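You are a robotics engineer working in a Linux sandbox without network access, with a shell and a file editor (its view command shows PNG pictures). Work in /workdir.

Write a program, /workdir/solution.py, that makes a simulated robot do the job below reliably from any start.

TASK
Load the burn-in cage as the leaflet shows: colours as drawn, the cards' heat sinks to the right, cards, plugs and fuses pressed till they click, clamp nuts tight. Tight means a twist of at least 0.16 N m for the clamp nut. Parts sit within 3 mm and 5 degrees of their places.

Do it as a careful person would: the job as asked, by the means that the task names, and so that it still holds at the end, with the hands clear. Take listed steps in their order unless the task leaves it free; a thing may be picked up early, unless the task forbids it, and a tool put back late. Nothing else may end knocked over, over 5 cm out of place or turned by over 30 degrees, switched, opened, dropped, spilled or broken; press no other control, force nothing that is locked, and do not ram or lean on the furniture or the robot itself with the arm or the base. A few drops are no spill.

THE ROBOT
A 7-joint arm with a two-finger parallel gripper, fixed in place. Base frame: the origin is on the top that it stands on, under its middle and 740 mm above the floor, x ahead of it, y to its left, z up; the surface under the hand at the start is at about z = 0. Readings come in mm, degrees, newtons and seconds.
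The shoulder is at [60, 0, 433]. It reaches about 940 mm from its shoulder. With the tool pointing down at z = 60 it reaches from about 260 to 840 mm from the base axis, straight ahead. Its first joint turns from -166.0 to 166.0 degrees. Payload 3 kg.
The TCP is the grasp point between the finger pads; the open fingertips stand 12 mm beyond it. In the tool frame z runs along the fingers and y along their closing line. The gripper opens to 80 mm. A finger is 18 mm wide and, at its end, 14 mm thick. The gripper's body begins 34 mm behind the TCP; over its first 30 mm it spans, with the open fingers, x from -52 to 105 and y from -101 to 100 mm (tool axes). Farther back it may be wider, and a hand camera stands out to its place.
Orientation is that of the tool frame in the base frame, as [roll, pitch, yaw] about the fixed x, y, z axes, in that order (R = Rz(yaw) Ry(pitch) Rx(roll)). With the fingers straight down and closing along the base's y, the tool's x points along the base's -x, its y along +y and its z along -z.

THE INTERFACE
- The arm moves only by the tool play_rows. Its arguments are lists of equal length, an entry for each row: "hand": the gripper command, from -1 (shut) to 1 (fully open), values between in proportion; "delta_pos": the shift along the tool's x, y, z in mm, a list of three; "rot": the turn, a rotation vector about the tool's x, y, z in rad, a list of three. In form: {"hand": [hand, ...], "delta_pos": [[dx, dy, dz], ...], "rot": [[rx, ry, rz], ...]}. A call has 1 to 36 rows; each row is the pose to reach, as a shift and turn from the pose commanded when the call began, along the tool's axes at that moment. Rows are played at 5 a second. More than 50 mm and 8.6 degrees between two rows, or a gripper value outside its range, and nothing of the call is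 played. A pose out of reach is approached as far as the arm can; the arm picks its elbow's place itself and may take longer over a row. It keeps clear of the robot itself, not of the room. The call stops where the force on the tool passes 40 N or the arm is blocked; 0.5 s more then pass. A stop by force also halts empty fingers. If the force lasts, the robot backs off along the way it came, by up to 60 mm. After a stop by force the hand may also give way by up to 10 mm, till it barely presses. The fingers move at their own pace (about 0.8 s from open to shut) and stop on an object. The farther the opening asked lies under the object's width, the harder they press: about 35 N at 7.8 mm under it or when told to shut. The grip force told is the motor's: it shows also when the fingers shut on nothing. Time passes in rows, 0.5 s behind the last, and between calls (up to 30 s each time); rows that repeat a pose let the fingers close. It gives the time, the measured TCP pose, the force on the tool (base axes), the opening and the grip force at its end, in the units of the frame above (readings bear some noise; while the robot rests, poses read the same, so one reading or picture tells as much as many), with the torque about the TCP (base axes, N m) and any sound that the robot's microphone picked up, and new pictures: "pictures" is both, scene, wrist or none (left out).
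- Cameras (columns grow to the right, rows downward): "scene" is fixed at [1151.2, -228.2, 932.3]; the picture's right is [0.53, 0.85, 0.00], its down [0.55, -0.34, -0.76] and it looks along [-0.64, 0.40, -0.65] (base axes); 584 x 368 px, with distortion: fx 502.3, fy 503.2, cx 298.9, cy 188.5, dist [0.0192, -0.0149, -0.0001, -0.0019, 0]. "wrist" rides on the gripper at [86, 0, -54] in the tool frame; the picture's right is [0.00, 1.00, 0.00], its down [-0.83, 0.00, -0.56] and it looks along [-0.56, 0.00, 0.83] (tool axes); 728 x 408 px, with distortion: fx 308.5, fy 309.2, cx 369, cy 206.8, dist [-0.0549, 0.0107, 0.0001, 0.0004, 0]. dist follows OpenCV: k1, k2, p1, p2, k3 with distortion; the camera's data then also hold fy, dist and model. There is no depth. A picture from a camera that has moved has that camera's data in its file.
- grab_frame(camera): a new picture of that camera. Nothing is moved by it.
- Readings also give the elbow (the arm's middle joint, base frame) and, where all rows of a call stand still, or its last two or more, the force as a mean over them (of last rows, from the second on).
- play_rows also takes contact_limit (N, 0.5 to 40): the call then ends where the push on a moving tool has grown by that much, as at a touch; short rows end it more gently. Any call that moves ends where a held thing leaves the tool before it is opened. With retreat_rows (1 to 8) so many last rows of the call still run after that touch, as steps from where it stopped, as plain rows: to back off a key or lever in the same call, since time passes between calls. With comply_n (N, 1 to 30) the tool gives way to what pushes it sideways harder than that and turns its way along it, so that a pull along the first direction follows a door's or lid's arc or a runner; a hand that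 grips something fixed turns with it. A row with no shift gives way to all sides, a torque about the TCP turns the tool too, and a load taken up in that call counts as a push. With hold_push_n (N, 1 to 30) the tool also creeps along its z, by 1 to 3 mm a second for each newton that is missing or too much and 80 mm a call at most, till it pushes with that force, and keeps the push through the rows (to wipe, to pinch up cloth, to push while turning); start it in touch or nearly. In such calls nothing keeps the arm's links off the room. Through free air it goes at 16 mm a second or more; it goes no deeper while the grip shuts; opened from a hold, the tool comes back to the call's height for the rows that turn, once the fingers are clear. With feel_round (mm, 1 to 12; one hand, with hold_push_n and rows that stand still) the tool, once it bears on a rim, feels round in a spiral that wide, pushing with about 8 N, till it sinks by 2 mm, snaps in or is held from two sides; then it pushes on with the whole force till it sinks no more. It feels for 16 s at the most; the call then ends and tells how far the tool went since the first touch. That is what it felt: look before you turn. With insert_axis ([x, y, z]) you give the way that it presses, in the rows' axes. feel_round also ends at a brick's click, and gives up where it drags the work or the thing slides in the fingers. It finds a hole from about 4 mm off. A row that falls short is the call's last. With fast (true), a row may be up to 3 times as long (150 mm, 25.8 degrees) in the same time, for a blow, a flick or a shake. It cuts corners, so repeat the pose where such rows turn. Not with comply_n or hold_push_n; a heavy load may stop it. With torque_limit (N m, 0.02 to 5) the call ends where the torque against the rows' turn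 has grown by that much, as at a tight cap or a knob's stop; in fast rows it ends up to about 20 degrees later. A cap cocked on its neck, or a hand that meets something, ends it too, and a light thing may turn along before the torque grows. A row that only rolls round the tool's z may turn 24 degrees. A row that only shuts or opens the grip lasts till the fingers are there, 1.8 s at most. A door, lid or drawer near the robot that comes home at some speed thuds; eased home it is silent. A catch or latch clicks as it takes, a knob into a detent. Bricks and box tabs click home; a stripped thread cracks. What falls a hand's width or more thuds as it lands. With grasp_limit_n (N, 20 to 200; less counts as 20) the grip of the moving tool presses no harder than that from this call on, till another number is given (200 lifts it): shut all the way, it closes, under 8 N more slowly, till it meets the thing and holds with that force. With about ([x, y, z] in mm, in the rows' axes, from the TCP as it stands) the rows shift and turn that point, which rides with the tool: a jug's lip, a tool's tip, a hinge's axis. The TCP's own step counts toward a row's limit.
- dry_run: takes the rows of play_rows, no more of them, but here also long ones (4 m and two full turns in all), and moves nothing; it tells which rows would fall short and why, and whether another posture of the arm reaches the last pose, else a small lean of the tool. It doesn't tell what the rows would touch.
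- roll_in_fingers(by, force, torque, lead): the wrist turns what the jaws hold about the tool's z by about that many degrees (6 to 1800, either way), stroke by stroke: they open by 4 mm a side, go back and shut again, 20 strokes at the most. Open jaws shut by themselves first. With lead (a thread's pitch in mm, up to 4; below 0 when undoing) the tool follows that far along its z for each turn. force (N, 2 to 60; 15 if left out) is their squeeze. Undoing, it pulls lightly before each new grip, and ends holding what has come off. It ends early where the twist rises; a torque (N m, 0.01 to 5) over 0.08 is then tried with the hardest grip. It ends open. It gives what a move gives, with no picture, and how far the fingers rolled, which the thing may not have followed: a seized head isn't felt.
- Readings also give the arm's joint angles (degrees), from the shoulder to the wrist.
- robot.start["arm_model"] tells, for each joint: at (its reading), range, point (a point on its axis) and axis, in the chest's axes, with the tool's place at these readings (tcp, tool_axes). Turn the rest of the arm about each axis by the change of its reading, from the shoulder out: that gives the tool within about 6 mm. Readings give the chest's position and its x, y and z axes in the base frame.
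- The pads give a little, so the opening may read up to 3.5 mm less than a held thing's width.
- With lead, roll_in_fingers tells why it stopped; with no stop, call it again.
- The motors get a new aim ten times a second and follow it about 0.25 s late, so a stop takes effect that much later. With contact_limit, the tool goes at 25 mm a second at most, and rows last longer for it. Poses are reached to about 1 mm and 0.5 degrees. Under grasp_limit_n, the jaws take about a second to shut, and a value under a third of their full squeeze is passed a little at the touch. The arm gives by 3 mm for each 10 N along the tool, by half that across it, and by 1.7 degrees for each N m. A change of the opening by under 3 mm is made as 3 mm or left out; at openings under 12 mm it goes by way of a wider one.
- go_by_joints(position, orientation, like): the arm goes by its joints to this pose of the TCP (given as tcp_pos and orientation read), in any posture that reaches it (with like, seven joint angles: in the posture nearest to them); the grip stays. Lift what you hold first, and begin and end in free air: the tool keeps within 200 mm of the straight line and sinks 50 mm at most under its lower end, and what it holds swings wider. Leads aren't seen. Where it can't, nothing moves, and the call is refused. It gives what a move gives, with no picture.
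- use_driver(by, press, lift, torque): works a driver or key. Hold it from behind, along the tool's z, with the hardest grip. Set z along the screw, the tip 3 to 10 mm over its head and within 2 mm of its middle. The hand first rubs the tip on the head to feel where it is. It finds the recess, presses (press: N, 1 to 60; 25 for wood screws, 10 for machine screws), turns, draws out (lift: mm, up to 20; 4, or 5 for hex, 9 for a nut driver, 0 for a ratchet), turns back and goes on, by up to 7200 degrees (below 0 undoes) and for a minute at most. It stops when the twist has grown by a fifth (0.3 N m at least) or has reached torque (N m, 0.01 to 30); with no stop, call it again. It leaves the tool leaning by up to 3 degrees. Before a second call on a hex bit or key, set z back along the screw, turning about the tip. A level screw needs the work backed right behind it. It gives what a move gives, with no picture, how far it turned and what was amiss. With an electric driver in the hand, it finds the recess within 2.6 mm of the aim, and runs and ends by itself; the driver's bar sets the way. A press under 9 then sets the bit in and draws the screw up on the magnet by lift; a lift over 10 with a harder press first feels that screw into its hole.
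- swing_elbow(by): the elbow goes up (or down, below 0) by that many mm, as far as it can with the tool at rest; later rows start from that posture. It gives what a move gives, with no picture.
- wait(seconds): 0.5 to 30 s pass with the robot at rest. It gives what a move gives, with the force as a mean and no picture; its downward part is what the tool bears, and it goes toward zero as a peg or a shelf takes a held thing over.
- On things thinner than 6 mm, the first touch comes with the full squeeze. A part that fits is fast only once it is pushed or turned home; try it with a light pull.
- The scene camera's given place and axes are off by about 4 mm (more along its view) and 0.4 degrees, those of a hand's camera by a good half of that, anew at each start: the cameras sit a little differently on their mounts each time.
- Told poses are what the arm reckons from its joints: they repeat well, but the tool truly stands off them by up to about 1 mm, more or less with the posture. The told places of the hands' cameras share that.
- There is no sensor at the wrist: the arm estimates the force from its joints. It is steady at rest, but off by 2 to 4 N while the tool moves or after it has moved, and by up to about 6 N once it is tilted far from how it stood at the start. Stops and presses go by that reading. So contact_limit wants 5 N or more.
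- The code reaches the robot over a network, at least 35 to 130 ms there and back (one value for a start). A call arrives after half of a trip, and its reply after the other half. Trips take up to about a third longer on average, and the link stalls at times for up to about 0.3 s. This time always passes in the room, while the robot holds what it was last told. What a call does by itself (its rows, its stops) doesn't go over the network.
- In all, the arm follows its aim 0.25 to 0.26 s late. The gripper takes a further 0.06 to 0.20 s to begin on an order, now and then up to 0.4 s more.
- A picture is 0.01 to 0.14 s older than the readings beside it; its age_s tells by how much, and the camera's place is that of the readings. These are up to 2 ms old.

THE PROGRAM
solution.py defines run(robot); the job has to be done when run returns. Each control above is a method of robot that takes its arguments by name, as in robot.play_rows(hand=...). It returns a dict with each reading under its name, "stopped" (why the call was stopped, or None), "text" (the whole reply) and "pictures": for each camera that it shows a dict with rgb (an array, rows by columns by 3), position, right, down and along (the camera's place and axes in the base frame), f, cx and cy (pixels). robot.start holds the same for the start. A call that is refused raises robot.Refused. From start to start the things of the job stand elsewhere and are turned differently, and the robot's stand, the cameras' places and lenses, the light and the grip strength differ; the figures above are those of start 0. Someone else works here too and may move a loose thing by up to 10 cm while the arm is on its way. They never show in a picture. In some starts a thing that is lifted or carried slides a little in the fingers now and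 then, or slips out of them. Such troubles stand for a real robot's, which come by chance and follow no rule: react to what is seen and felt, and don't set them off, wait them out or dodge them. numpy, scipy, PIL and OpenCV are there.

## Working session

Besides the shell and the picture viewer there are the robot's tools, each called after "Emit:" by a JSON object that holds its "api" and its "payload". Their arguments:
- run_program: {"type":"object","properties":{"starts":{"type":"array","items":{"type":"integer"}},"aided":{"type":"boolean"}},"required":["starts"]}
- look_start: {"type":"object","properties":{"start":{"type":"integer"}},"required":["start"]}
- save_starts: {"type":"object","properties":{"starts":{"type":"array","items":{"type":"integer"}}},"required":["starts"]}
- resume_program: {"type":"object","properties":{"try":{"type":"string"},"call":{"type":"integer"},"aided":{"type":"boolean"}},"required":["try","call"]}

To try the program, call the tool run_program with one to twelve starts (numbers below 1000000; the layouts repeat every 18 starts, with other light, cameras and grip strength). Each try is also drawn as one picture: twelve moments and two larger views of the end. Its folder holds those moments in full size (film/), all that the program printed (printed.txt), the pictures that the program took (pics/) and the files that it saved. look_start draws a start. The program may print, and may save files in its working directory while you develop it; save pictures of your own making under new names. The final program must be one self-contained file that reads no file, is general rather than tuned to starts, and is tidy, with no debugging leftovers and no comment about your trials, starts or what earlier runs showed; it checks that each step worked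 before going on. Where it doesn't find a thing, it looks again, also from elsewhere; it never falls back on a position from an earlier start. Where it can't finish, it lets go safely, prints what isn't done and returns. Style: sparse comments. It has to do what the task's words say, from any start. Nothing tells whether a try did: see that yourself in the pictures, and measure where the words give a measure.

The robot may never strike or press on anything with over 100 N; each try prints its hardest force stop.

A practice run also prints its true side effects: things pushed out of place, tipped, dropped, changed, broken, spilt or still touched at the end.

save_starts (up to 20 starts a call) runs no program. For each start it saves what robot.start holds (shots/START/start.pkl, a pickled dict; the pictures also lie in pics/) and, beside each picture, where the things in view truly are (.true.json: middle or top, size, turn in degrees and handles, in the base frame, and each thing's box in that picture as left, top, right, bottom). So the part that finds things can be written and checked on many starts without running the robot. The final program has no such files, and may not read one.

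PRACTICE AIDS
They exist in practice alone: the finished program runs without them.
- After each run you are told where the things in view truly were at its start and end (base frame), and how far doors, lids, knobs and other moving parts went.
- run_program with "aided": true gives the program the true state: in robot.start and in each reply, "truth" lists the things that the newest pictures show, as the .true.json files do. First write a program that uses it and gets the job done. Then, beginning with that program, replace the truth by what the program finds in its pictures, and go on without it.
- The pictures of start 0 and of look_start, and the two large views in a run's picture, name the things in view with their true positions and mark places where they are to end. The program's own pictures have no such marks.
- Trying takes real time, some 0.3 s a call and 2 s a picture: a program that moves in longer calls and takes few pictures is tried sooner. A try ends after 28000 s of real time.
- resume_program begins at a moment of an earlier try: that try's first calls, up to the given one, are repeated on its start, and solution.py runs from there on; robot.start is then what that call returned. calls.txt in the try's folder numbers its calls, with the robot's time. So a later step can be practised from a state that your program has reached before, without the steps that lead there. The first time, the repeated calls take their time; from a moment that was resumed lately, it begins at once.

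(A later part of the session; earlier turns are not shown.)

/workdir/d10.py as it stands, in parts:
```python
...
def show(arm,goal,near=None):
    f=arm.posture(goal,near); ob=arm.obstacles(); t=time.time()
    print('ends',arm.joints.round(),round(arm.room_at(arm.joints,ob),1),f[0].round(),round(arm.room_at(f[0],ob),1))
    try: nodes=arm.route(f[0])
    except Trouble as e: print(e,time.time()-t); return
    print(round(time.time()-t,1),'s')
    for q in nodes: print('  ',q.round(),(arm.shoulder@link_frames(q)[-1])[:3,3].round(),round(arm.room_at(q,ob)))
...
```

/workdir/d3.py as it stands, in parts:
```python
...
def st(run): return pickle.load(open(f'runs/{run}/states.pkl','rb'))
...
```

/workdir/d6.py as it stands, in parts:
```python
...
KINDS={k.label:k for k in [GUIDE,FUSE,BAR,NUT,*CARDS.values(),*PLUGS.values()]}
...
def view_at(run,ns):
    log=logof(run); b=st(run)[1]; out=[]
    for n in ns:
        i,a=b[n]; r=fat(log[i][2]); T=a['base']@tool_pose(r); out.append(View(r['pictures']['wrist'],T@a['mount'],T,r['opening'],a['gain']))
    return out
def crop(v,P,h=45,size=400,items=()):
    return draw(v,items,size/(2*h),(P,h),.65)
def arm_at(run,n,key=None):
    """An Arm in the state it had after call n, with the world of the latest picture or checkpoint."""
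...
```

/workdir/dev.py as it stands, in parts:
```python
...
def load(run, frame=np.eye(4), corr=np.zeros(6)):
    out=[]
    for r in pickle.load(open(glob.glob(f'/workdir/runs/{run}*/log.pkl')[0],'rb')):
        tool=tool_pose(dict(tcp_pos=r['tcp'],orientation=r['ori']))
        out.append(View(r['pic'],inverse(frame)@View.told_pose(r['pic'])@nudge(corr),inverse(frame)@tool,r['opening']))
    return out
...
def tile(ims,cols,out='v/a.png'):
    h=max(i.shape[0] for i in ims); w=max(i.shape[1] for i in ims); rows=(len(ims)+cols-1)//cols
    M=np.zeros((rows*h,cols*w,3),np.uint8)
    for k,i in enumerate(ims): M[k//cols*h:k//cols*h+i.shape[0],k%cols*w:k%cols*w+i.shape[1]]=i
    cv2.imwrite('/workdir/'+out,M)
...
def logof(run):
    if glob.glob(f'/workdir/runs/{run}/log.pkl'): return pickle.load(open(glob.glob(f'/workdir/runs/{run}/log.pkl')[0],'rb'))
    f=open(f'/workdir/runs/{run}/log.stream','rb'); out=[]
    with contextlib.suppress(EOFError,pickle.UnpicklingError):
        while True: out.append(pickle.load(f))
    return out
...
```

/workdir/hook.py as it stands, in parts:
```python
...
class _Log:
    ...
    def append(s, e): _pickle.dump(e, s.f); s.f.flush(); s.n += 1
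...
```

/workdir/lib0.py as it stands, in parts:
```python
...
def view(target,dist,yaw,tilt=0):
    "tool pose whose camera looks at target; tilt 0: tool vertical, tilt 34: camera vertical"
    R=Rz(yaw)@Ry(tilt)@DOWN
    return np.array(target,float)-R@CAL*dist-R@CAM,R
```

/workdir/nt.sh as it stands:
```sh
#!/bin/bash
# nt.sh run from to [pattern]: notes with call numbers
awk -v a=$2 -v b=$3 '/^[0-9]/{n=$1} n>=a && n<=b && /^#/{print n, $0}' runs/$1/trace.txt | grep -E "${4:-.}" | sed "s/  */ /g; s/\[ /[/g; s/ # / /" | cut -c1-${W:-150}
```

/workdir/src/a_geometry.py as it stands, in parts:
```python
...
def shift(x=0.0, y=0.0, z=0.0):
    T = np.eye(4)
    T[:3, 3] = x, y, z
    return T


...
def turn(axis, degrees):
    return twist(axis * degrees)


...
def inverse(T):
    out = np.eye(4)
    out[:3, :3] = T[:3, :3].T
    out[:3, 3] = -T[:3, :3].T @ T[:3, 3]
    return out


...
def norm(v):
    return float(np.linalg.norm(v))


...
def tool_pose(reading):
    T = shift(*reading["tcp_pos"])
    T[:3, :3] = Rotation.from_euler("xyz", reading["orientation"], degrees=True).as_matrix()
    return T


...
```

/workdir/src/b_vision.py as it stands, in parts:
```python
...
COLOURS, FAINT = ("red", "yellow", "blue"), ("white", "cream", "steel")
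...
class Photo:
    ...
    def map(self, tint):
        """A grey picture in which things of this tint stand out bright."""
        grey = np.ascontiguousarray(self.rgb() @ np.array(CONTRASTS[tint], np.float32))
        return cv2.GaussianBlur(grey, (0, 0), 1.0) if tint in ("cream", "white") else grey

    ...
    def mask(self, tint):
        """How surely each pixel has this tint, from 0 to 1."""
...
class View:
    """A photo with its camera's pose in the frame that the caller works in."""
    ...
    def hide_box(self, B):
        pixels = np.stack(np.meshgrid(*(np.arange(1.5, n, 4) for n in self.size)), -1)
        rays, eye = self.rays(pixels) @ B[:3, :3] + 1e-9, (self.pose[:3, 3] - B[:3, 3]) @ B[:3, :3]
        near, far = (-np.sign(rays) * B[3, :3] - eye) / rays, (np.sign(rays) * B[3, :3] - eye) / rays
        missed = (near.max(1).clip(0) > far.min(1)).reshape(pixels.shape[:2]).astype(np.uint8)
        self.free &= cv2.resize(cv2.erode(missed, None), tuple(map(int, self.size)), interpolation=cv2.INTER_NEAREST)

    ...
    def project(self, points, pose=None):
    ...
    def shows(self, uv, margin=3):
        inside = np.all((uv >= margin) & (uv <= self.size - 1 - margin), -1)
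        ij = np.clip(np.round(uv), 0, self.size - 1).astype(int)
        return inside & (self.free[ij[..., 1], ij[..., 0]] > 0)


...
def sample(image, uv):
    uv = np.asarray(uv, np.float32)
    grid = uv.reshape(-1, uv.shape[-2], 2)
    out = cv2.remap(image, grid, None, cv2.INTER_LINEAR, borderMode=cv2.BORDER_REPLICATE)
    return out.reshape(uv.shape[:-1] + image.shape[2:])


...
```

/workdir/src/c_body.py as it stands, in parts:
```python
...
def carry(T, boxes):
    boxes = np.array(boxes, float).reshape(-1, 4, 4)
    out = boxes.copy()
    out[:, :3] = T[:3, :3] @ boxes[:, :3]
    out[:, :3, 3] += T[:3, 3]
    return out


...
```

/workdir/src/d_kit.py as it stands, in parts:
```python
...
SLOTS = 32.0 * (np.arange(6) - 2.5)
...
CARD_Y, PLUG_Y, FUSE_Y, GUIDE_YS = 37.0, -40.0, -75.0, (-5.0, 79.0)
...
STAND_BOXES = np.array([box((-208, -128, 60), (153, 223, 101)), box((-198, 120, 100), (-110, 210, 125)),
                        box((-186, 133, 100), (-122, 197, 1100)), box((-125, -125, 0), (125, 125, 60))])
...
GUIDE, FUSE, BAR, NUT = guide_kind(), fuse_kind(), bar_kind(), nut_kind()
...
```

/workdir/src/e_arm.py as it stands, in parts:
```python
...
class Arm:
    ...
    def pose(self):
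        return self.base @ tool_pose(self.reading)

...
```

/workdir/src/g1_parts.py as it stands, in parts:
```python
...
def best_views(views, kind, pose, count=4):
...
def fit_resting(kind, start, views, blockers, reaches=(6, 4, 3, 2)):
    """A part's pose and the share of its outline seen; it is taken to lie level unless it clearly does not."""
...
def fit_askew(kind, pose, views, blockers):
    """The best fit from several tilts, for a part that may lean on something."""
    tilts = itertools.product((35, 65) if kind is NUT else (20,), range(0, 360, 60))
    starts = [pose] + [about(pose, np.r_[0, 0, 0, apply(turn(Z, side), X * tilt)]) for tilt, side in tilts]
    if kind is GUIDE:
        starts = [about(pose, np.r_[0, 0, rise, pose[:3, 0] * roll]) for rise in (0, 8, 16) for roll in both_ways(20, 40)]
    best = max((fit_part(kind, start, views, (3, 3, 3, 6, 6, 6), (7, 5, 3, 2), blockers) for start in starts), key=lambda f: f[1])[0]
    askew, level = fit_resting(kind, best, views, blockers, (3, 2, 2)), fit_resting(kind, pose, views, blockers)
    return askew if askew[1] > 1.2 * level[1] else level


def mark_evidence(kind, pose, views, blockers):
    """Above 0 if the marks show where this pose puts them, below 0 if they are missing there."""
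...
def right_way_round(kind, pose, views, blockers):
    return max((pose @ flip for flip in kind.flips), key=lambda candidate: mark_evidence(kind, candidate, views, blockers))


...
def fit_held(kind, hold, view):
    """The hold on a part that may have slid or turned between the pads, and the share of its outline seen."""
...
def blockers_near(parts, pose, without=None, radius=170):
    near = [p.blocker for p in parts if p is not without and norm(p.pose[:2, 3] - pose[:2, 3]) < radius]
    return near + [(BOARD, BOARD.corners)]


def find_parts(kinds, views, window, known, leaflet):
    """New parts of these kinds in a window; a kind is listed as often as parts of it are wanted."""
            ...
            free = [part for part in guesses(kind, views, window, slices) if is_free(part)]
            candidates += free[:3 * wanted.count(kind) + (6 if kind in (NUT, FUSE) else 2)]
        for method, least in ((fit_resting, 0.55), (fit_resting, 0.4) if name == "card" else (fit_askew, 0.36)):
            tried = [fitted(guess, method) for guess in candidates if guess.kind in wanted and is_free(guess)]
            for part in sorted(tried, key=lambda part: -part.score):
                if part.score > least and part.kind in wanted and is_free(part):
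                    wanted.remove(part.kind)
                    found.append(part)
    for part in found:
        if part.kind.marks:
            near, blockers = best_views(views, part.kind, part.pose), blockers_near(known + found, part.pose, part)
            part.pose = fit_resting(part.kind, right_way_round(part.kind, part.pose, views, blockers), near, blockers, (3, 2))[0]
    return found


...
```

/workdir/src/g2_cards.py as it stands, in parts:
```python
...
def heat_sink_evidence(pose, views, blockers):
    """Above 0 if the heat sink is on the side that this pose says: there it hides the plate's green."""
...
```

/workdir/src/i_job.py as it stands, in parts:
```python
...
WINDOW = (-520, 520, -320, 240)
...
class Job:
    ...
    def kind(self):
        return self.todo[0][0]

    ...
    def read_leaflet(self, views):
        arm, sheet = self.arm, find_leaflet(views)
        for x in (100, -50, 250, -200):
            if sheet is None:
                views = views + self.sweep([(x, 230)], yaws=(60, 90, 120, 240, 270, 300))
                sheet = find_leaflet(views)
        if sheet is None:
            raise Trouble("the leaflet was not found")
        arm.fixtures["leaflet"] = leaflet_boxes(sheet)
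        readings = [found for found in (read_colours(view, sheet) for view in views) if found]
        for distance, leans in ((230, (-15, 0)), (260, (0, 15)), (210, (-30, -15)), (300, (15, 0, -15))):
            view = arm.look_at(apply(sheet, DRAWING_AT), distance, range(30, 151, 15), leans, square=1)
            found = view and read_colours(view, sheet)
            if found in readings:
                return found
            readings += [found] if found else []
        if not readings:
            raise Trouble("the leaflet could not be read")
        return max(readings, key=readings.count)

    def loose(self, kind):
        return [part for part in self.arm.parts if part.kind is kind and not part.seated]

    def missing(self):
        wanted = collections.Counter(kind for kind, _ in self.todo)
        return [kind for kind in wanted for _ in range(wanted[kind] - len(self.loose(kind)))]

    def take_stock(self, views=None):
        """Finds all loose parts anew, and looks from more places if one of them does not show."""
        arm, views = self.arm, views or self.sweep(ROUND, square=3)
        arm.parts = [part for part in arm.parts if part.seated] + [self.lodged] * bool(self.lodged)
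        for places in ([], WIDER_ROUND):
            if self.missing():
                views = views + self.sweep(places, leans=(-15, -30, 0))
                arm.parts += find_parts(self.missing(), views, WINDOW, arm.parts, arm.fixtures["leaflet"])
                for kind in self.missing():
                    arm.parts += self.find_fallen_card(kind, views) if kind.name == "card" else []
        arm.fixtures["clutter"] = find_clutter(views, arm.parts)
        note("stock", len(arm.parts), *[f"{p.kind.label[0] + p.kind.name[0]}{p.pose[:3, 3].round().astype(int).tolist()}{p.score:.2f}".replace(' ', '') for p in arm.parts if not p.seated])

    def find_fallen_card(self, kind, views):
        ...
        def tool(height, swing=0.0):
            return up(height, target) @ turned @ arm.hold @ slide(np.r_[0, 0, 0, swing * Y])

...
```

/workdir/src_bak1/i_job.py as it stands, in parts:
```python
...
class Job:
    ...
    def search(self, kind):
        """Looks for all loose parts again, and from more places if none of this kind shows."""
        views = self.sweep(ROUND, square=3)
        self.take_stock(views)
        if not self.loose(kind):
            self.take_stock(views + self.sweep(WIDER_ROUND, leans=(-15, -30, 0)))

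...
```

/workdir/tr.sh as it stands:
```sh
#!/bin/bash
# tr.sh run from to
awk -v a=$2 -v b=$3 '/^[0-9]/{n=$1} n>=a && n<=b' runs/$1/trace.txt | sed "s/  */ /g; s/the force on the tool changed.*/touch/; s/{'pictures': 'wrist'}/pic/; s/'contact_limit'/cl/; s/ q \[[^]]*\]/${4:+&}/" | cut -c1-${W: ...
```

```bash
cd /workdir && cat > ev_sink.py <<'E'
from d6 import *
import multiprocessing as mp, os, re
cv2.setNumThreads(1)
F=turn(Z,180)
def ev(kind,pose,views,bl):
    return (mark_evidence(kind,pose,views,bl)-mark_evidence(kind,pose@F,views,bl), heat_sink_evidence(pose,views,bl)-heat_sink_evidence(pose@F,views,bl))
def one(run):
    cps,b=st(run); log=logof(run); out=[]; n=0; marks=[]
    for l in open(f'runs/{run}/trace.txt'):
        if l[0].isdigit(): n=int(l.split()[0])
        elif re.match(r'# (stock|sight \w+ card|hold \w+ card|sits \w+ card|TROUBLE)',l): marks.append((n,l.split()[1],l))
    def V(ns,arm):
        vs=[]
        for k in ns:
            r=fat(log[b[k][0]][2])
            if 'wrist' in r['pictures']:
                T=arm.base@tool_pose(r); v=View(r['pictures']['wrist'],T@arm.mount,T,r['opening'],arm.gain); v.hide_box(carry(arm.base,STAND_BOXES)[0]); vs.append(v)
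        return vs
    last=0
    for n,what,l in marks:
        if what=='TROUBLE': last=n; continue
        if n not in b and what!='stock': continue
        arm=arm_at(run,n)
        if what=='stock':
            vs=V([k for k in sorted(b) if last<k<=n][2 if last else 0:],arm)
            for p in arm.parts:
                if p.kind.name=='card' and not p.seated and p.upright:
                    P=p.pose if p.pose[0,0]>0 else p.pose@F
                    out.append(('stock',run,n,P[0,3],*ev(p.kind,P,vs,blockers_near(arm.parts,P,p))))
        elif what=='sight':
            c=np.array(re.findall(r'-?\d+\.\d*',l)[:3],float); p=min(arm.parts,key=lambda p:norm(p.pose[:3,3]-c))
            if p.upright:
                P=p.pose if p.pose[0,0]>0 else p.pose@F
                out.append(('sight',run,n,P[0,3],*ev(p.kind,P,V([n],arm),blockers_near(arm.parts,P,p))))
        elif what=='hold' and arm.held:
            v=V([n],arm)[0]; hold,s=fit_held(arm.held.kind,arm.hold,v); P=v.tool@inverse(hold)
            out.append(('holdY' if abs(hold[1,1])>.7 else 'holdX',run,n,P[0,3],*ev(arm.held.kind,P,[v],[])))
        elif what=='sits':
            c=cps[max(k for k in cps if k<n)]; k=KINDS[l.split()[2]+' card']; v=V([n],arm)[0]
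            x=min(SLOTS,key=lambda x:abs(x-[s for _,s in c['todo']][0][0,3])); P=shift(x,CARD_Y,74)
            out.append(('sits',run,n,x,*ev(k,P,[v],[p.blocker for p in arm.parts if p.seated])))
    return out
if __name__=='__main__':
    runs=[r for r in sorted(os.listdir('runs')) if r[:3] in sys.argv[1].split(',') and os.path.exists(f'runs/{r}/states.pkl')]
    with mp.Pool(2) as p: R=sum(p.map(one,runs,1),[])
    pickle.dump(R,open('ev_sink.pkl','wb'))
    for w in ('stock','sight','holdX','holdY','sits'):
        rs=[r for r in R if r[0]==w]; A=np.array([r[4:] for r in rs])
        print(w,len(rs),'marks',np.percentile(A[:,0],(0,2,10,50,90)).round(0),'sink',np.percentile(A[:,1],(0,2,10,50,90)).round(2))
        print('   neg:',' '.join(f"{r[1][1:3]}/{r[1][9:]}:{r[2]}({r[3]:.0f}:{r[4]:.0f},{r[5]:.2f})" for r in sorted(rs,key=lambda r:r[4])[:7] if r[4]<0))
        print('   neg2:',' '.join(f"{r[1][1:3]}/{r[1][9:]}:{r[2]}({r[3]:.0f}:{r[4]:.0f},{r[5]:.2f})" for r in sorted(rs,key=lambda r:r[5])[:7] if r[5]<0))
E
time python3 ev_sink.py 021,022
```

```text
stock 149 marks [ 192.  235.  362.  736. 1474.] sink [0.01 0.06 0.14 0.31 1.54]
   neg: 
   neg2: 
sight 219 marks [-234. -194.  -98.  125.  420.] sink [-0.01 -0.01 -0.    0.05  0.53]
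   neg: 22/227:162(-174:-234,-0.00) 22/220:286(-355:-228,0.58) 21/205:148(-319:-227,0.52) 21/198:179(-354:-222,0.60) 21/205:186(-355:-197,0.56) 21/205:187(-355:-190,0.60) 21/198:178(-354:-185,0.51)
   neg2: 22/218:135(-318:189,-0.01) 21/214:99(-282:-51,-0.01) 21/213:97(-282:4,-0.01) 22/227:163(-175:40,-0.01) 21/213:115(-318:9,-0.01) 22/227:162(-174:-234,-0.00) 22/227:102(-355:-3,-0.00)
holdX 111 marks [-585. -549. -294.  106.  255.] sink [-0.01 -0.01 -0.    0.    0.01]
   neg: 22/224:155(-48:-585,-0.00) 22/218:108(-48:-564,-0.01) 21/214:106(-48:-559,0.00) 21/207:105(-48:-513,-0.00) 22/221:106(-48:-500,-0.00) 22/224:156(-47:-498,-0.00) 22/218:104(-48:-450,-0.01)
   neg2: 22/218:105(-48:-403,-0.01) 22/218:163(47:-220,-0.01) 22/218:108(-48:-564,-0.01) 21/213:123(-16:-180,-0.01) 22/218:104(-48:-450,-0.01) 21/213:105(-48:-163,-0.01) 21/212:107(-48:-167,-0.01)
holdY 110 marks [-298. -245. -184.  426.  557.] sink [0.36 0.4  0.51 0.61 0.73]
   neg: 21/198:187(80:-298,0.99) 21/198:188(80:-273,0.96) 22/220:293(78:-246,0.90) 21/205:196(79:-242,0.65) 21/205:195(80:-235,0.68) 22/220:254(16:-222,0.76) 21/213:177(80:-211,0.73)
   neg2: 
sits 110 marks [-455. -375. -112.  170.  312.] sink [-0.  0.  0.  0.  0.]
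   neg: 21/207:171(48:-455,0.00) 21/215:261(48:-454,0.00) 22/221:176(48:-381,0.00) 22/224:245(48:-352,0.00) 21/214:169(48:-345,0.00) 22/224:94(-80:-324,0.00) 22/218:169(48:-323,0.00)
   neg2: 22/220:166(-80:-240,-0.00)
real	1m55.375s
user	3m39.230s
sys	0m1.997s
```

```bash
cd /workdir && cat > s7.py <<'E'
from ev_sink import *
run='022_start224'; cps,b=st(run); arm=arm_at(run,122)
print([(p.kind.label,p.pose[0,3].round(),p.pose[0,0].round(1)) for p in arm.parts if p.kind.name=='card'])
ns=[k for k in sorted(b) if 85<k<=122]; print(ns)
vs=view_at(run,ns)
for v in vs: v.hide_box(carry(arm.base,STAND_BOXES)[0])
p=min(arm.parts,key=lambda p:norm(p.pose[:3,3]-(-210,17,50))); P=p.pose if p.pose[0,0]>0 else p.pose@F
red=min(arm.parts,key=lambda p:norm(p.pose[:3,3]-(-247,20,57)))
for name,parts in (('all',arm.parts),('nored',[q for q in arm.parts if q is not red])):
    print(name,[tuple(np.round(ev(p.kind,P,[v],blockers_near(parts,P,p)),2).tolist()) for v in vs])
tile([crop(v,P[:3,3]+(0,0,20),70,400,[]) for v in vs if v.shows(v.project(P[:3,3][None]))[0]][:8],4)
R=pickle.load(open('ev_sink.pkl','rb'))
for x in (-354,-318,-282,-246,-210,-174):
    A=np.array([r[4:] for r in R if r[0]=='stock' and abs(r[3]-x)<5]); print(x,A.min(0),np.median(A,0))
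E
python3 s7.py
```

```text
[('red card', np.float64(-174.0), np.float64(1.0)), ('blue card', np.float64(-354.0), np.float64(1.0)), ('yellow card', np.float64(-210.0), np.float64(-1.0)), ('blue card', np.float64(-282.0), np.float64(1.0)), ('yellow card', np.float64(-318.0), np.float64(1.0)), ('red card', np.float64(-247.0), np.float64(1.0))]
[91, 94, 97, 99, 101, 103, 105, 107, 109, 111, 113, 115, 118, 120, 122]
all [(290.99, 0.17), (295.33, 0.17), (117.28, 0.07), (77.05, 0.0), (243.28, 0.1), (10.5, 0.05), (0.0, 0.0), (0.0, 0.0), (0.0, 0.0), (0.0, 0.0), (0.0, 0.0), (0.0, 0.0), (32.73, -0.03), (263.17, 0.02), (219.92, 0.02)]
nored [(290.99, 0.17), (295.33, 0.17), (-675.01, -0.05), (77.05, 0.0), (243.28, 0.1), (10.5, 0.05), (0.0, 0.0), (0.0, 0.0), (0.0, 0.0), (0.0, 0.0), (0.0, 0.0), (0.0, 0.0), (32.73, -0.03), (263.17, 0.02), (219.92, 0.02)]
-354 [290.15   0.15] [769.21   0.26]
-318 [191.64   0.11] [624.9   0.2]
-282 [207.09   0.09] [603.18   0.23]
-246 [411.4    0.18] [724.08   0.5 ]
-210 [354.6    0.01] [672.19   0.23]
-174 [542.4    0.04] [1263.68    1.6 ]
```

View /workdir/v/a.png

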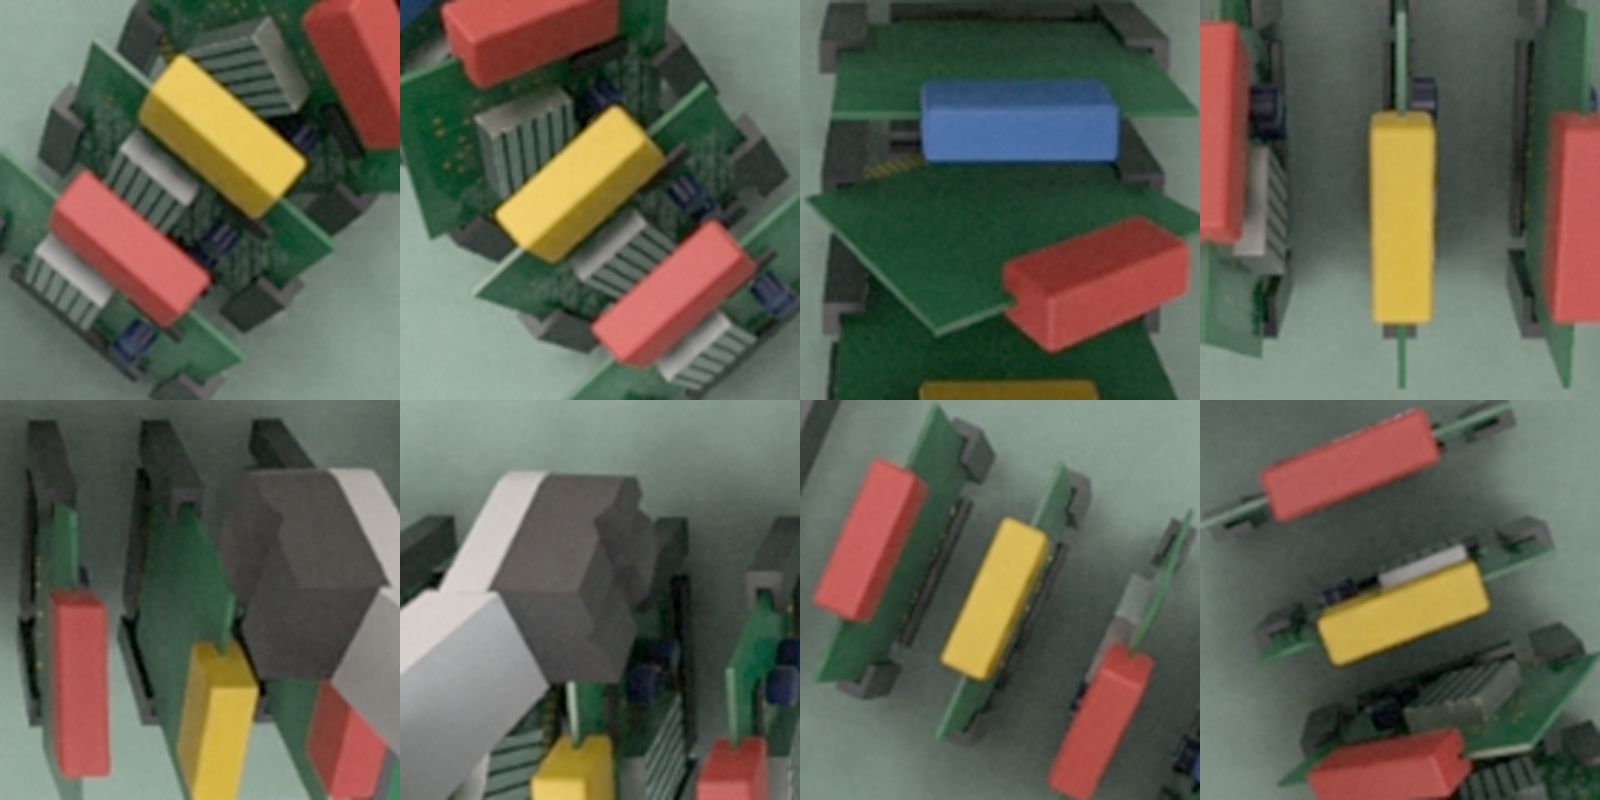

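```bash
cd /workdir && cat > /tmp/e.py <<'E'
import sys; sys.path.insert(0,'/workdir'); from ed import *
sub('g1','''        if kind is GUIDE:
            beside =''','''        if kind.colour:
            shown &= sum(sample(view.photo.mask(colour), uv) for colour in COLOURS) < 0.3
        if kind is GUIDE:
            beside =''')
sub('g1','''    for part in found:
        if part.kind.marks:
            near, blockers = best_views(views, part.kind, part.pose), blockers_near(known + found, part.pose, part)
            part.pose = fit_resting(part.kind, right_way_round(part.kind, part.pose, views, blockers), near, blockers, (3, 2))[0]
    return found
''','''    return found


def orient(part, views, parts):
    """Turns a part's pose the way round that its marks show."""
    near, blockers = best_views(views, part.kind, part.pose), blockers_near(parts, part.pose, part)
    part.pose = fit_resting(part.kind, right_way_round(part.kind, part.pose, views, blockers), near, blockers, (3, 2))[0]
''')
sub('i','''                arm.parts += find_parts(self.missing(), views, WINDOW, arm.parts, arm.fixtures["leaflet"])
                for kind in self.missing():
                    arm.parts += self.find_fallen_card(kind, views) if kind.name == "card" else []
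''','''                found = find_parts(self.missing(), views, WINDOW, arm.parts, arm.fixtures["leaflet"])
                arm.parts += found
                for kind in self.missing():
                    arm.parts += self.find_fallen_card(kind, views) if kind.name == "card" else []
                for part in found:
                    if part.kind.marks:
                        orient(part, views, arm.parts)
''')
E
python3 /tmp/e.py; python3 s7.py | sed -n 3,4p; for r in 226 227; do echo $r; W=150 ./nt.sh 022_start$r 470 760 "fuse|press [0-9]|TROUBLE" | grep -v "sight\|press 10\|press 22 .* 0$\|hold fuse \[-\?0\.[0-4]" | head -42; done
```

```text
all [(290.99, 0.17), (295.33, 0.17), (112.24, 0.07), (22.26, 0.0), (243.28, 0.1), (10.5, 0.05), (0.0, 0.0), (0.0, 0.0), (0.0, 0.0), (0.0, 0.0), (0.0, 0.0), (0.0, 0.0), (36.96, -0.03), (263.17, 0.02), (219.92, 0.02)]
nored [(290.99, 0.17), (295.33, 0.17), (112.24, -0.05), (22.26, 0.0), (243.28, 0.1), (10.5, 0.05), (0.0, 0.0), (0.0, 0.0), (0.0, 0.0), (0.0, 0.0), (0.0, 0.0), (0.0, 0.0), (36.96, -0.03), (263.17, 0.02), (219.92, 0.02)]
226
473 sits fuse [-0.31 -0.11 0.09] [0.03 -0.18 0.28] 0.87
473 move fuse 2 [378, -135, 16] yaw115 lean-0/0 w38+10 c0.0 [45, -75, 55] yaw-90 lean-0/0 w38+10 c2.0
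488 set in fuse [0.29 0.26 4.78]
491 set in fuse [0.31 0.56 5.06]
499 press 35 4.4 0
505 press 35 3.4 0
511 press 35 5.0 0
512 TROUBLE the fuse did not click home
518 sits fuse [0.55 -0.12 3.64] [-0. -0.05 -0.21] 0.85
540 move fuse 4 [46, -75, 55] yaw-90 lean-0/-0 w38+7 c2.3 [45, -75, 55] yaw-90 lean-0/0 w38+10 c2.0
554 set in fuse [0.92 -0.09 3.6 ]
561 press 35 4.4 0
567 press 35 3.4 0
573 press 35 4.6 0
574 TROUBLE the fuse did not click home
580 sits fuse [-0.33 -0.06 3.92] [-0.02 -0.04 -0.44] 0.84
602 move fuse 4 [45, -75, 56] yaw-90 lean-0/-0 w38+10 c1.5 [45, -75, 55] yaw-90 lean-0/0 w38+10 c2.0
615 set in fuse [0.34 0.35 4.22]
622 press 35 4.6 0
628 press 35 3.3 0
634 press 35 4.6 0
635 TROUBLE the fuse did not click home
641 sits fuse [0.19 -0.14 3.54] [-0.01 0.07 -0.26] 0.86
663 move fuse 5 [46, -75, 55] yaw-90 lean-0/0 w38+10 c2.5 [45, -75, 55] yaw-90 lean-0/0 w38+10 c2.0
666 move fuse 7 [45, -75, 55] yaw-89 lean0/-7 w38+10 c5.2 [45, -75, 55] yaw-90 lean-0/0 w38+10 c2.0
675 hold fuse [0. 1.39] 0.1 0.64
678 set in fuse [0.55 -0.15 4.19]
685 press 35 4.4 0
691 press 35 3.5 0
697 press 35 4.8 0
698 TROUBLE the fuse did not click home
704 sits fuse [0.44 -0.11 3.86] [-0. -0. -0.09] 0.84
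726 move fuse 4 [46, -75, 56] yaw-90 lean-0/-0 w38+5 c1.6 [45, -75, 55] yaw-90 lean-0/0 w38+10 c2.0
729 move fuse 7 [45, -75, 55] yaw-89 lean0/-6 w38+10 c5.2 [45, -75, 55] yaw-90 lean-0/0 w38+10 c2.0
738 hold fuse [0. 1.47] 0.0 0.62
741 set in fuse [0.39 0.41 3.31]
748 press 35 0.0 1
750 sits fuse [-0.11 -0.23 -0.01] [-0. -0.07 -0.02] 0.86
227
480 set in fuse [0.05 -0.02 4.62]
483 set in fuse [0.21 0.16 4.87]
487 sits fuse [0.2 0.46 0.61] [0.17 -0.71 -0.18] 0.96
487 move fuse 8 [349, 15, 23] yaw-23 lean-23/-0 w38+7 c6.1 [45, -75, 55] yaw-90 lean-0/0 w38+10 c2.0
506 set in fuse [-0.17 0.5 5.03]
509 set in fuse [0.08 0.22 5.24]
517 press 35 4.4 0
523 press 35 3.3 0
529 press 35 5.0 0
530 TROUBLE the fuse did not click home
536 sits fuse [0.29 -0.18 3.31] [0.02 0.06 0.5 ] 0.66
559 move fuse 6 [45, -76, 55] yaw-90 lean0/0 w38+10 c3.6 [45, -75, 55] yaw-90 lean-0/0 w38+10 c2.0
562 move fuse 19 [47, -80, 53] yaw3 lean-5/-23 w10+10 c10.9 [45, -78, 53] yaw-180 lean-0/18 w10+5 c7.8
570 TROUBLE the fuse was not gripped well
580 sits fuse [0.28 -1.67 3.34] [0. 0.12 0.23] 0.38
603 move fuse 31 [57, -85, 53] yaw-7 lean-12/-22 w10+10 c10.8 [224, -80, 22] yaw-0 lean-0/0 w10+10 c1.8
609 move fuse 18 [46, -82, 53] yaw-9 lean-11/-18 w10+5 c10.0 [45, -78, 53] yaw-180 lean-0/18 w10+5 c7.8
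622 set in fuse [0.77 -0.02 3.07]
631 sits fuse [-0.52 -0.09 -0.12] [-0.02 0.28 -0.06] 0.83
```

```bash
cd /workdir && W=200 ./tr.sh 022_start226 488 505; W=200 ./tr.sh 022_start226 741 749;  python3 - <<'E'
import glob,re
for f in sorted(glob.glob('runs/02[012]*/trace.txt')):
    kind=None; out=[]
    for l in open(f):
        if l.startswith('# move'): kind=l.split()[2]
        if kind!='fuse': continue
        if l.startswith('# set in'): h=re.findall(r'-?\d+\.\d*',l)[-1]
        if l.startswith('# press way'): m=re.search(r'\[(-?\d+).*yaw(\S+) lean(\S+)/',l); out.append(f"| x{m[1]} y{m[2]} l{m[3]} h{float(h):.1f}")
        elif l.startswith('# press'):
            a=l.split(); 
            if a[4]!='0' or a[2]=='35': out.append(f"{a[2]}:{a[3]}{'*' if a[4]!='0' else ''}")
    print(f[5:17],' '.join(out)[:230])
E
```

```text
488 play t1004 [ 48.3 -75.3 57.6] F [-1. -0. 1.] o 36.6 {cl: 7} stopped in row 6: touch
# set in fuse [0.29 0.26 4.78]
489 play t1005 [ 47.5 -75.5 71.2] F [-1. -0. -1.] o 36.6 pic 
 T cartridge fuse [ 47.5 -76. 59. ] 0 109
# hold fuse [-0.03 -0.06] 0.0 0.78
# board [-0.58 -0.41 0.01] -0.01 0.87
490 play t1007 [ 47.1 -75.5 63.4] F [-0. 1. 0.] o 36.6 
491 play t1009 [ 48.1 -75.1 57.8] F [-2. 1. 0.] o 36.6 {cl: 7} stopped in row 5: touch
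# set in fuse [0.31 0.56 5.06]
492 play t1018 [ 45.9 -75.4 57.1] F [-0. 0. -0.] o 36.6 {'hold_push_n': 8, 'feel_round': 2, 'insert_axis': [0.016501672728379557, -0.001250960462919783, 0.9998630555706546]} the tool went since the fi
# felt [-1.83 0.3 4.36]
493 play t1019 [ 45.8 -75.4 57. ] F [-1. 1. -1.] o 47.7 
494 play t1021 [ 46. -75.4 84.8] F [ 0. -0. -1.] o 47.7 
# press way [45, -75, 58] yaw-90 lean0/0 w0+0 c0.1
495 play t1022 [ 46. -75.4 84.6] F [ 0. -0. -1.] o 0.0 
496 play t1024 [ 45.6 -75.2 72.3] F [ 0. -0. -0.] o 0.0 
497 play t1026 [ 45.5 -75.1 63. ] F [-1. 0. 0.] o 0.0 {cl: 10} stopped in row 8: touch
# press 10 4.9 0
498 play t1028 [ 45.5 -74.8 62.8] F [0. 1. 2.] o 0.0 {cl: 22} stopped in row 7: touch
# press 22 4.7 0
499 play t1031 [ 45.7 -74.7 62.5] F [-0. 1. 4.] o 0.0 {cl: 35} stopped in row 10: touch
# press 35 4.4 0
500 play t1032 [ 44.1 -75. 96.9] F [-0. 0. -1.] o 0.0 
# press way [39, -75, 58] yaw-90 lean0/0 w0+0 c0.0
501 play t1034 [ 44.3 -74.9 96.9] F [-0. 1. -1.] o 0.0 
502 play t1035 [ 38.9 -74.2 72. ] F [ 1. 1. -0.] o 0.0 
503 play t1038 [ 39.5 -74.2 62.3] F [0. 1. 0.] o 0.0 {cl: 10} stopped in row 10: touch
# press 10 4.2 0
504 play t1040 [ 38.8 -74.2 61.2] F [ 1. 1. -1.] o 0.0 {cl: 22} stops so far: 1, the hardest at 40 N; stopped in row 7: the force on the tool passed its limit at 40 N (the readings are from after the 
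# press 22 3.1 0
505 play t1042 [ 39.9 -74.1 61.5] F [-1. 0. 3.] o 0.0 {cl: 35} stops so far: 1, the hardest at 40 N; stopped in row 11: touch
# press 35 3.4 0
741 play t1471 [ 45.2 -75.3 56.5] F [0. 0. 0.] o 36.6 {cl: 7} stops so far: 3, the hardest at 40 N; stopped in row 7: touch
# set in fuse [0.39 0.41 3.31]
742 play t1472 [ 45.2 -75.3 56.4] F [ 0. 1. -0.] o 47.7 stops so far: 3, the hardest at 40 N
743 play t1474 [ 45.1 -75.5 84.4] F [ 0. -0. -2.] o 47.7 stops so far: 3, the hardest at 40 N
# press way [45, -75, 58] yaw-90 lean0/0 w0+0 c0.0
744 play t1476 [ 45.1 -75.6 84.5] F [ 0. -0. -3.] o 0.0 stops so far: 3, the hardest at 40 N
745 play t1477 [ 45.8 -74.9 71.6] F [-0. 0. -1.] o 0.0 stops so far: 3, the hardest at 40 N
746 play t1479 [ 45.9 -75.1 62.6] F [-0. 1. 0.] o 0.0 {cl: 10} stops so far: 3, the hardest at 40 N; stopped in row 10: touch
# press 10 4.5 0
747 play t1481 [ 46.1 -75. 62.4] F [-0. 0. -1.] o 0.0 {cl: 22} stops so far: 3, the hardest at 40 N; stopped in row 7: touch
# press 22 4.3 0
748 play t1485 [ 47. -74. 58.1] F [-0. 1. 1.] o 0.0 {cl: 35} heard: snap; stops so far: 3, the hardest at 40 N; stopped in row 13: touch
# press 35 0.0 1
749 play t1486 [ 45.9 -75. 92.7] F [-1. 0. -1.] o 0.0 stops so far: 3, the hardest at 40 N
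020_start180 
020_start183 | x-45 y-90 l0 h3.1 10:0.0* | x45 y-105 l0 h3.3 22:-0.3*
020_start185 | x-45 y90 l-16 h5.4 10:-1.7* | x45 y90 l-16 h3.4 10:-2.3*
020_start186 | x-45 y-90 l0 h3.4 10:0.3*
020_start187 | x-45 y-120 l-8 h3.1 35:-0.5*
020_start188 | x-45 y90 l-16 h3.9 22:-1.4* | x45 y90 l-16 h4.1 10:-1.5*
020_start190 | x-45 y-90 l0 h3.2 22:-0.1* | x45 y-90 l0 h3.5 22:0.0*
020_start192 | x45 y-90 l0 h3.4 22:-0.1*
020_start193 | x-45 y-90 l0 h3.5 10:2.6* | x-45 y-90 l0 h3.5 35:0.1 | x-51 y-90 l0 h3.5 35:-0.1 | x-39 y-90 l0 h3.5 35:-0.1 | x45 y-90 l0 h4.6 10:0.2*
020_start195 | x-45 y90 l-16 h4.2 22:-1.9*
020_start196 | x-45 y90 l-16 h5.2 10:-1.9* | x44 y-105 l0 h3.0 22:-0.4*
020_start197 
021_start198 | x45 y-90 l0 h4.3 22:-0.1*
021_start199 | x-45 y-105 l0 h3.2 10:-0.2* | x45 y-105 l0 h5.3 35:0.0 | x39 y-105 l0 h5.3 35:0.1 | x51 y-105 l0 h5.3 35:0.0
021_start204 | x-45 y-90 l0 h3.1 22:0.0* | x45 y-90 l0 h4.3 22:0.0*
021_start205 | x-45 y-120 l-8 h3.4 35:4.4 | x-51 y-120 l-16 h3.4 35:3.2 | x-39 y-120 l-8 h3.4 35:4.7 | x-45 y-120 l-8 h3.4 35:6.0 | x-51 y-120 l-16 h3.4 35:3.0 | x-39 y-120 l-8 h3.4 35:5.1 | x-45 y-120 l-8 h3.4 35:4.2 | x-51 y-120 l-16 h3.4 35
021_start207 | x-45 y90 l-16 h4.8 10:-1.8* | x45 y90 l-16 h3.3 10:-1.8*
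021_start212 | x-45 y90 l-16 h4.3 22:-2.2* | x45 y90 l-16 h3.5 10:-2.0*
021_start213 | x-45 y90 l-16 h4.2 22:-1.7* | x45 y90 l-16 h3.9 10:-1.7*
021_start214 | x-45 y90 l-16 h4.4 35:-2.6* | x45 y-105 l0 h3.6 10:0.7*
021_start215 | x-46 y-90 l0 h3.9 10:2.5* 22:-0.3*
022_start218 | x-45 y60 l-8 h5.3 35:2.2 | x-51 y45 l-8 h5.3 35:-3.3 | x-45 y60 l-8 h9.8 35:2.3 | x-51 y45 l-8 h9.8 35:-1.0 | x-39 y60 l-8 h9.8 35:3.5 | x-56 y118 l-8 h9.8 35:4.0 | x-62 y118 l-8 h9.8 35:1.6 | x-50 y118 l-8 h9.8 35:4.5 | x-56 y8
022_start219 | x45 y-105 l0 h5.6 35:4.4 | x39 y-105 l0 h5.6 35:2.8 | x51 y-105 l0 h5.6 35:4.6 | x45 y-90 l0 h4.8 10:0.5*
022_start220 
022_start221 | x-45 y90 l-16 h4.7 22:-3.3* | x45 y90 l-16 h4.6 10:-1.5*
022_start222 | x-45 y-90 l0 h4.8 10:-0.1* | x45 y-90 l0 h5.1 22:-0.2*
022_start224 | x-45 y90 l-16 h4.9 10:-2.4* | x45 y90 l-16 h3.3 10:-2.3*
022_start226 | x45 y-90 l0 h5.1 35:4.4 | x39 y-90 l0 h5.1 35:3.4 | x51 y-90 l0 h5.1 35:5.0 | x45 y-90 l0 h3.6 35:4.4 | x39 y-90 l0 h3.6 35:3.4 | x51 y-90 l0 h3.6 35:4.6 | x45 y-90 l0 h4.2 35:4.6 | x39 y-90 l0 h4.2 35:3.3 | x51 y-90 l0 h4.2 35:
022_start227 | x45 y-90 l0 h5.2 35:4.4 | x39 y-90 l0 h5.2 35:3.3 | x51 y-90 l0 h5.2 35:5.0 | x45 y-105 l0 h3.1 10:0.3*
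022_start233 | x45 y-90 l0 h5.8 22:-0.2*
```

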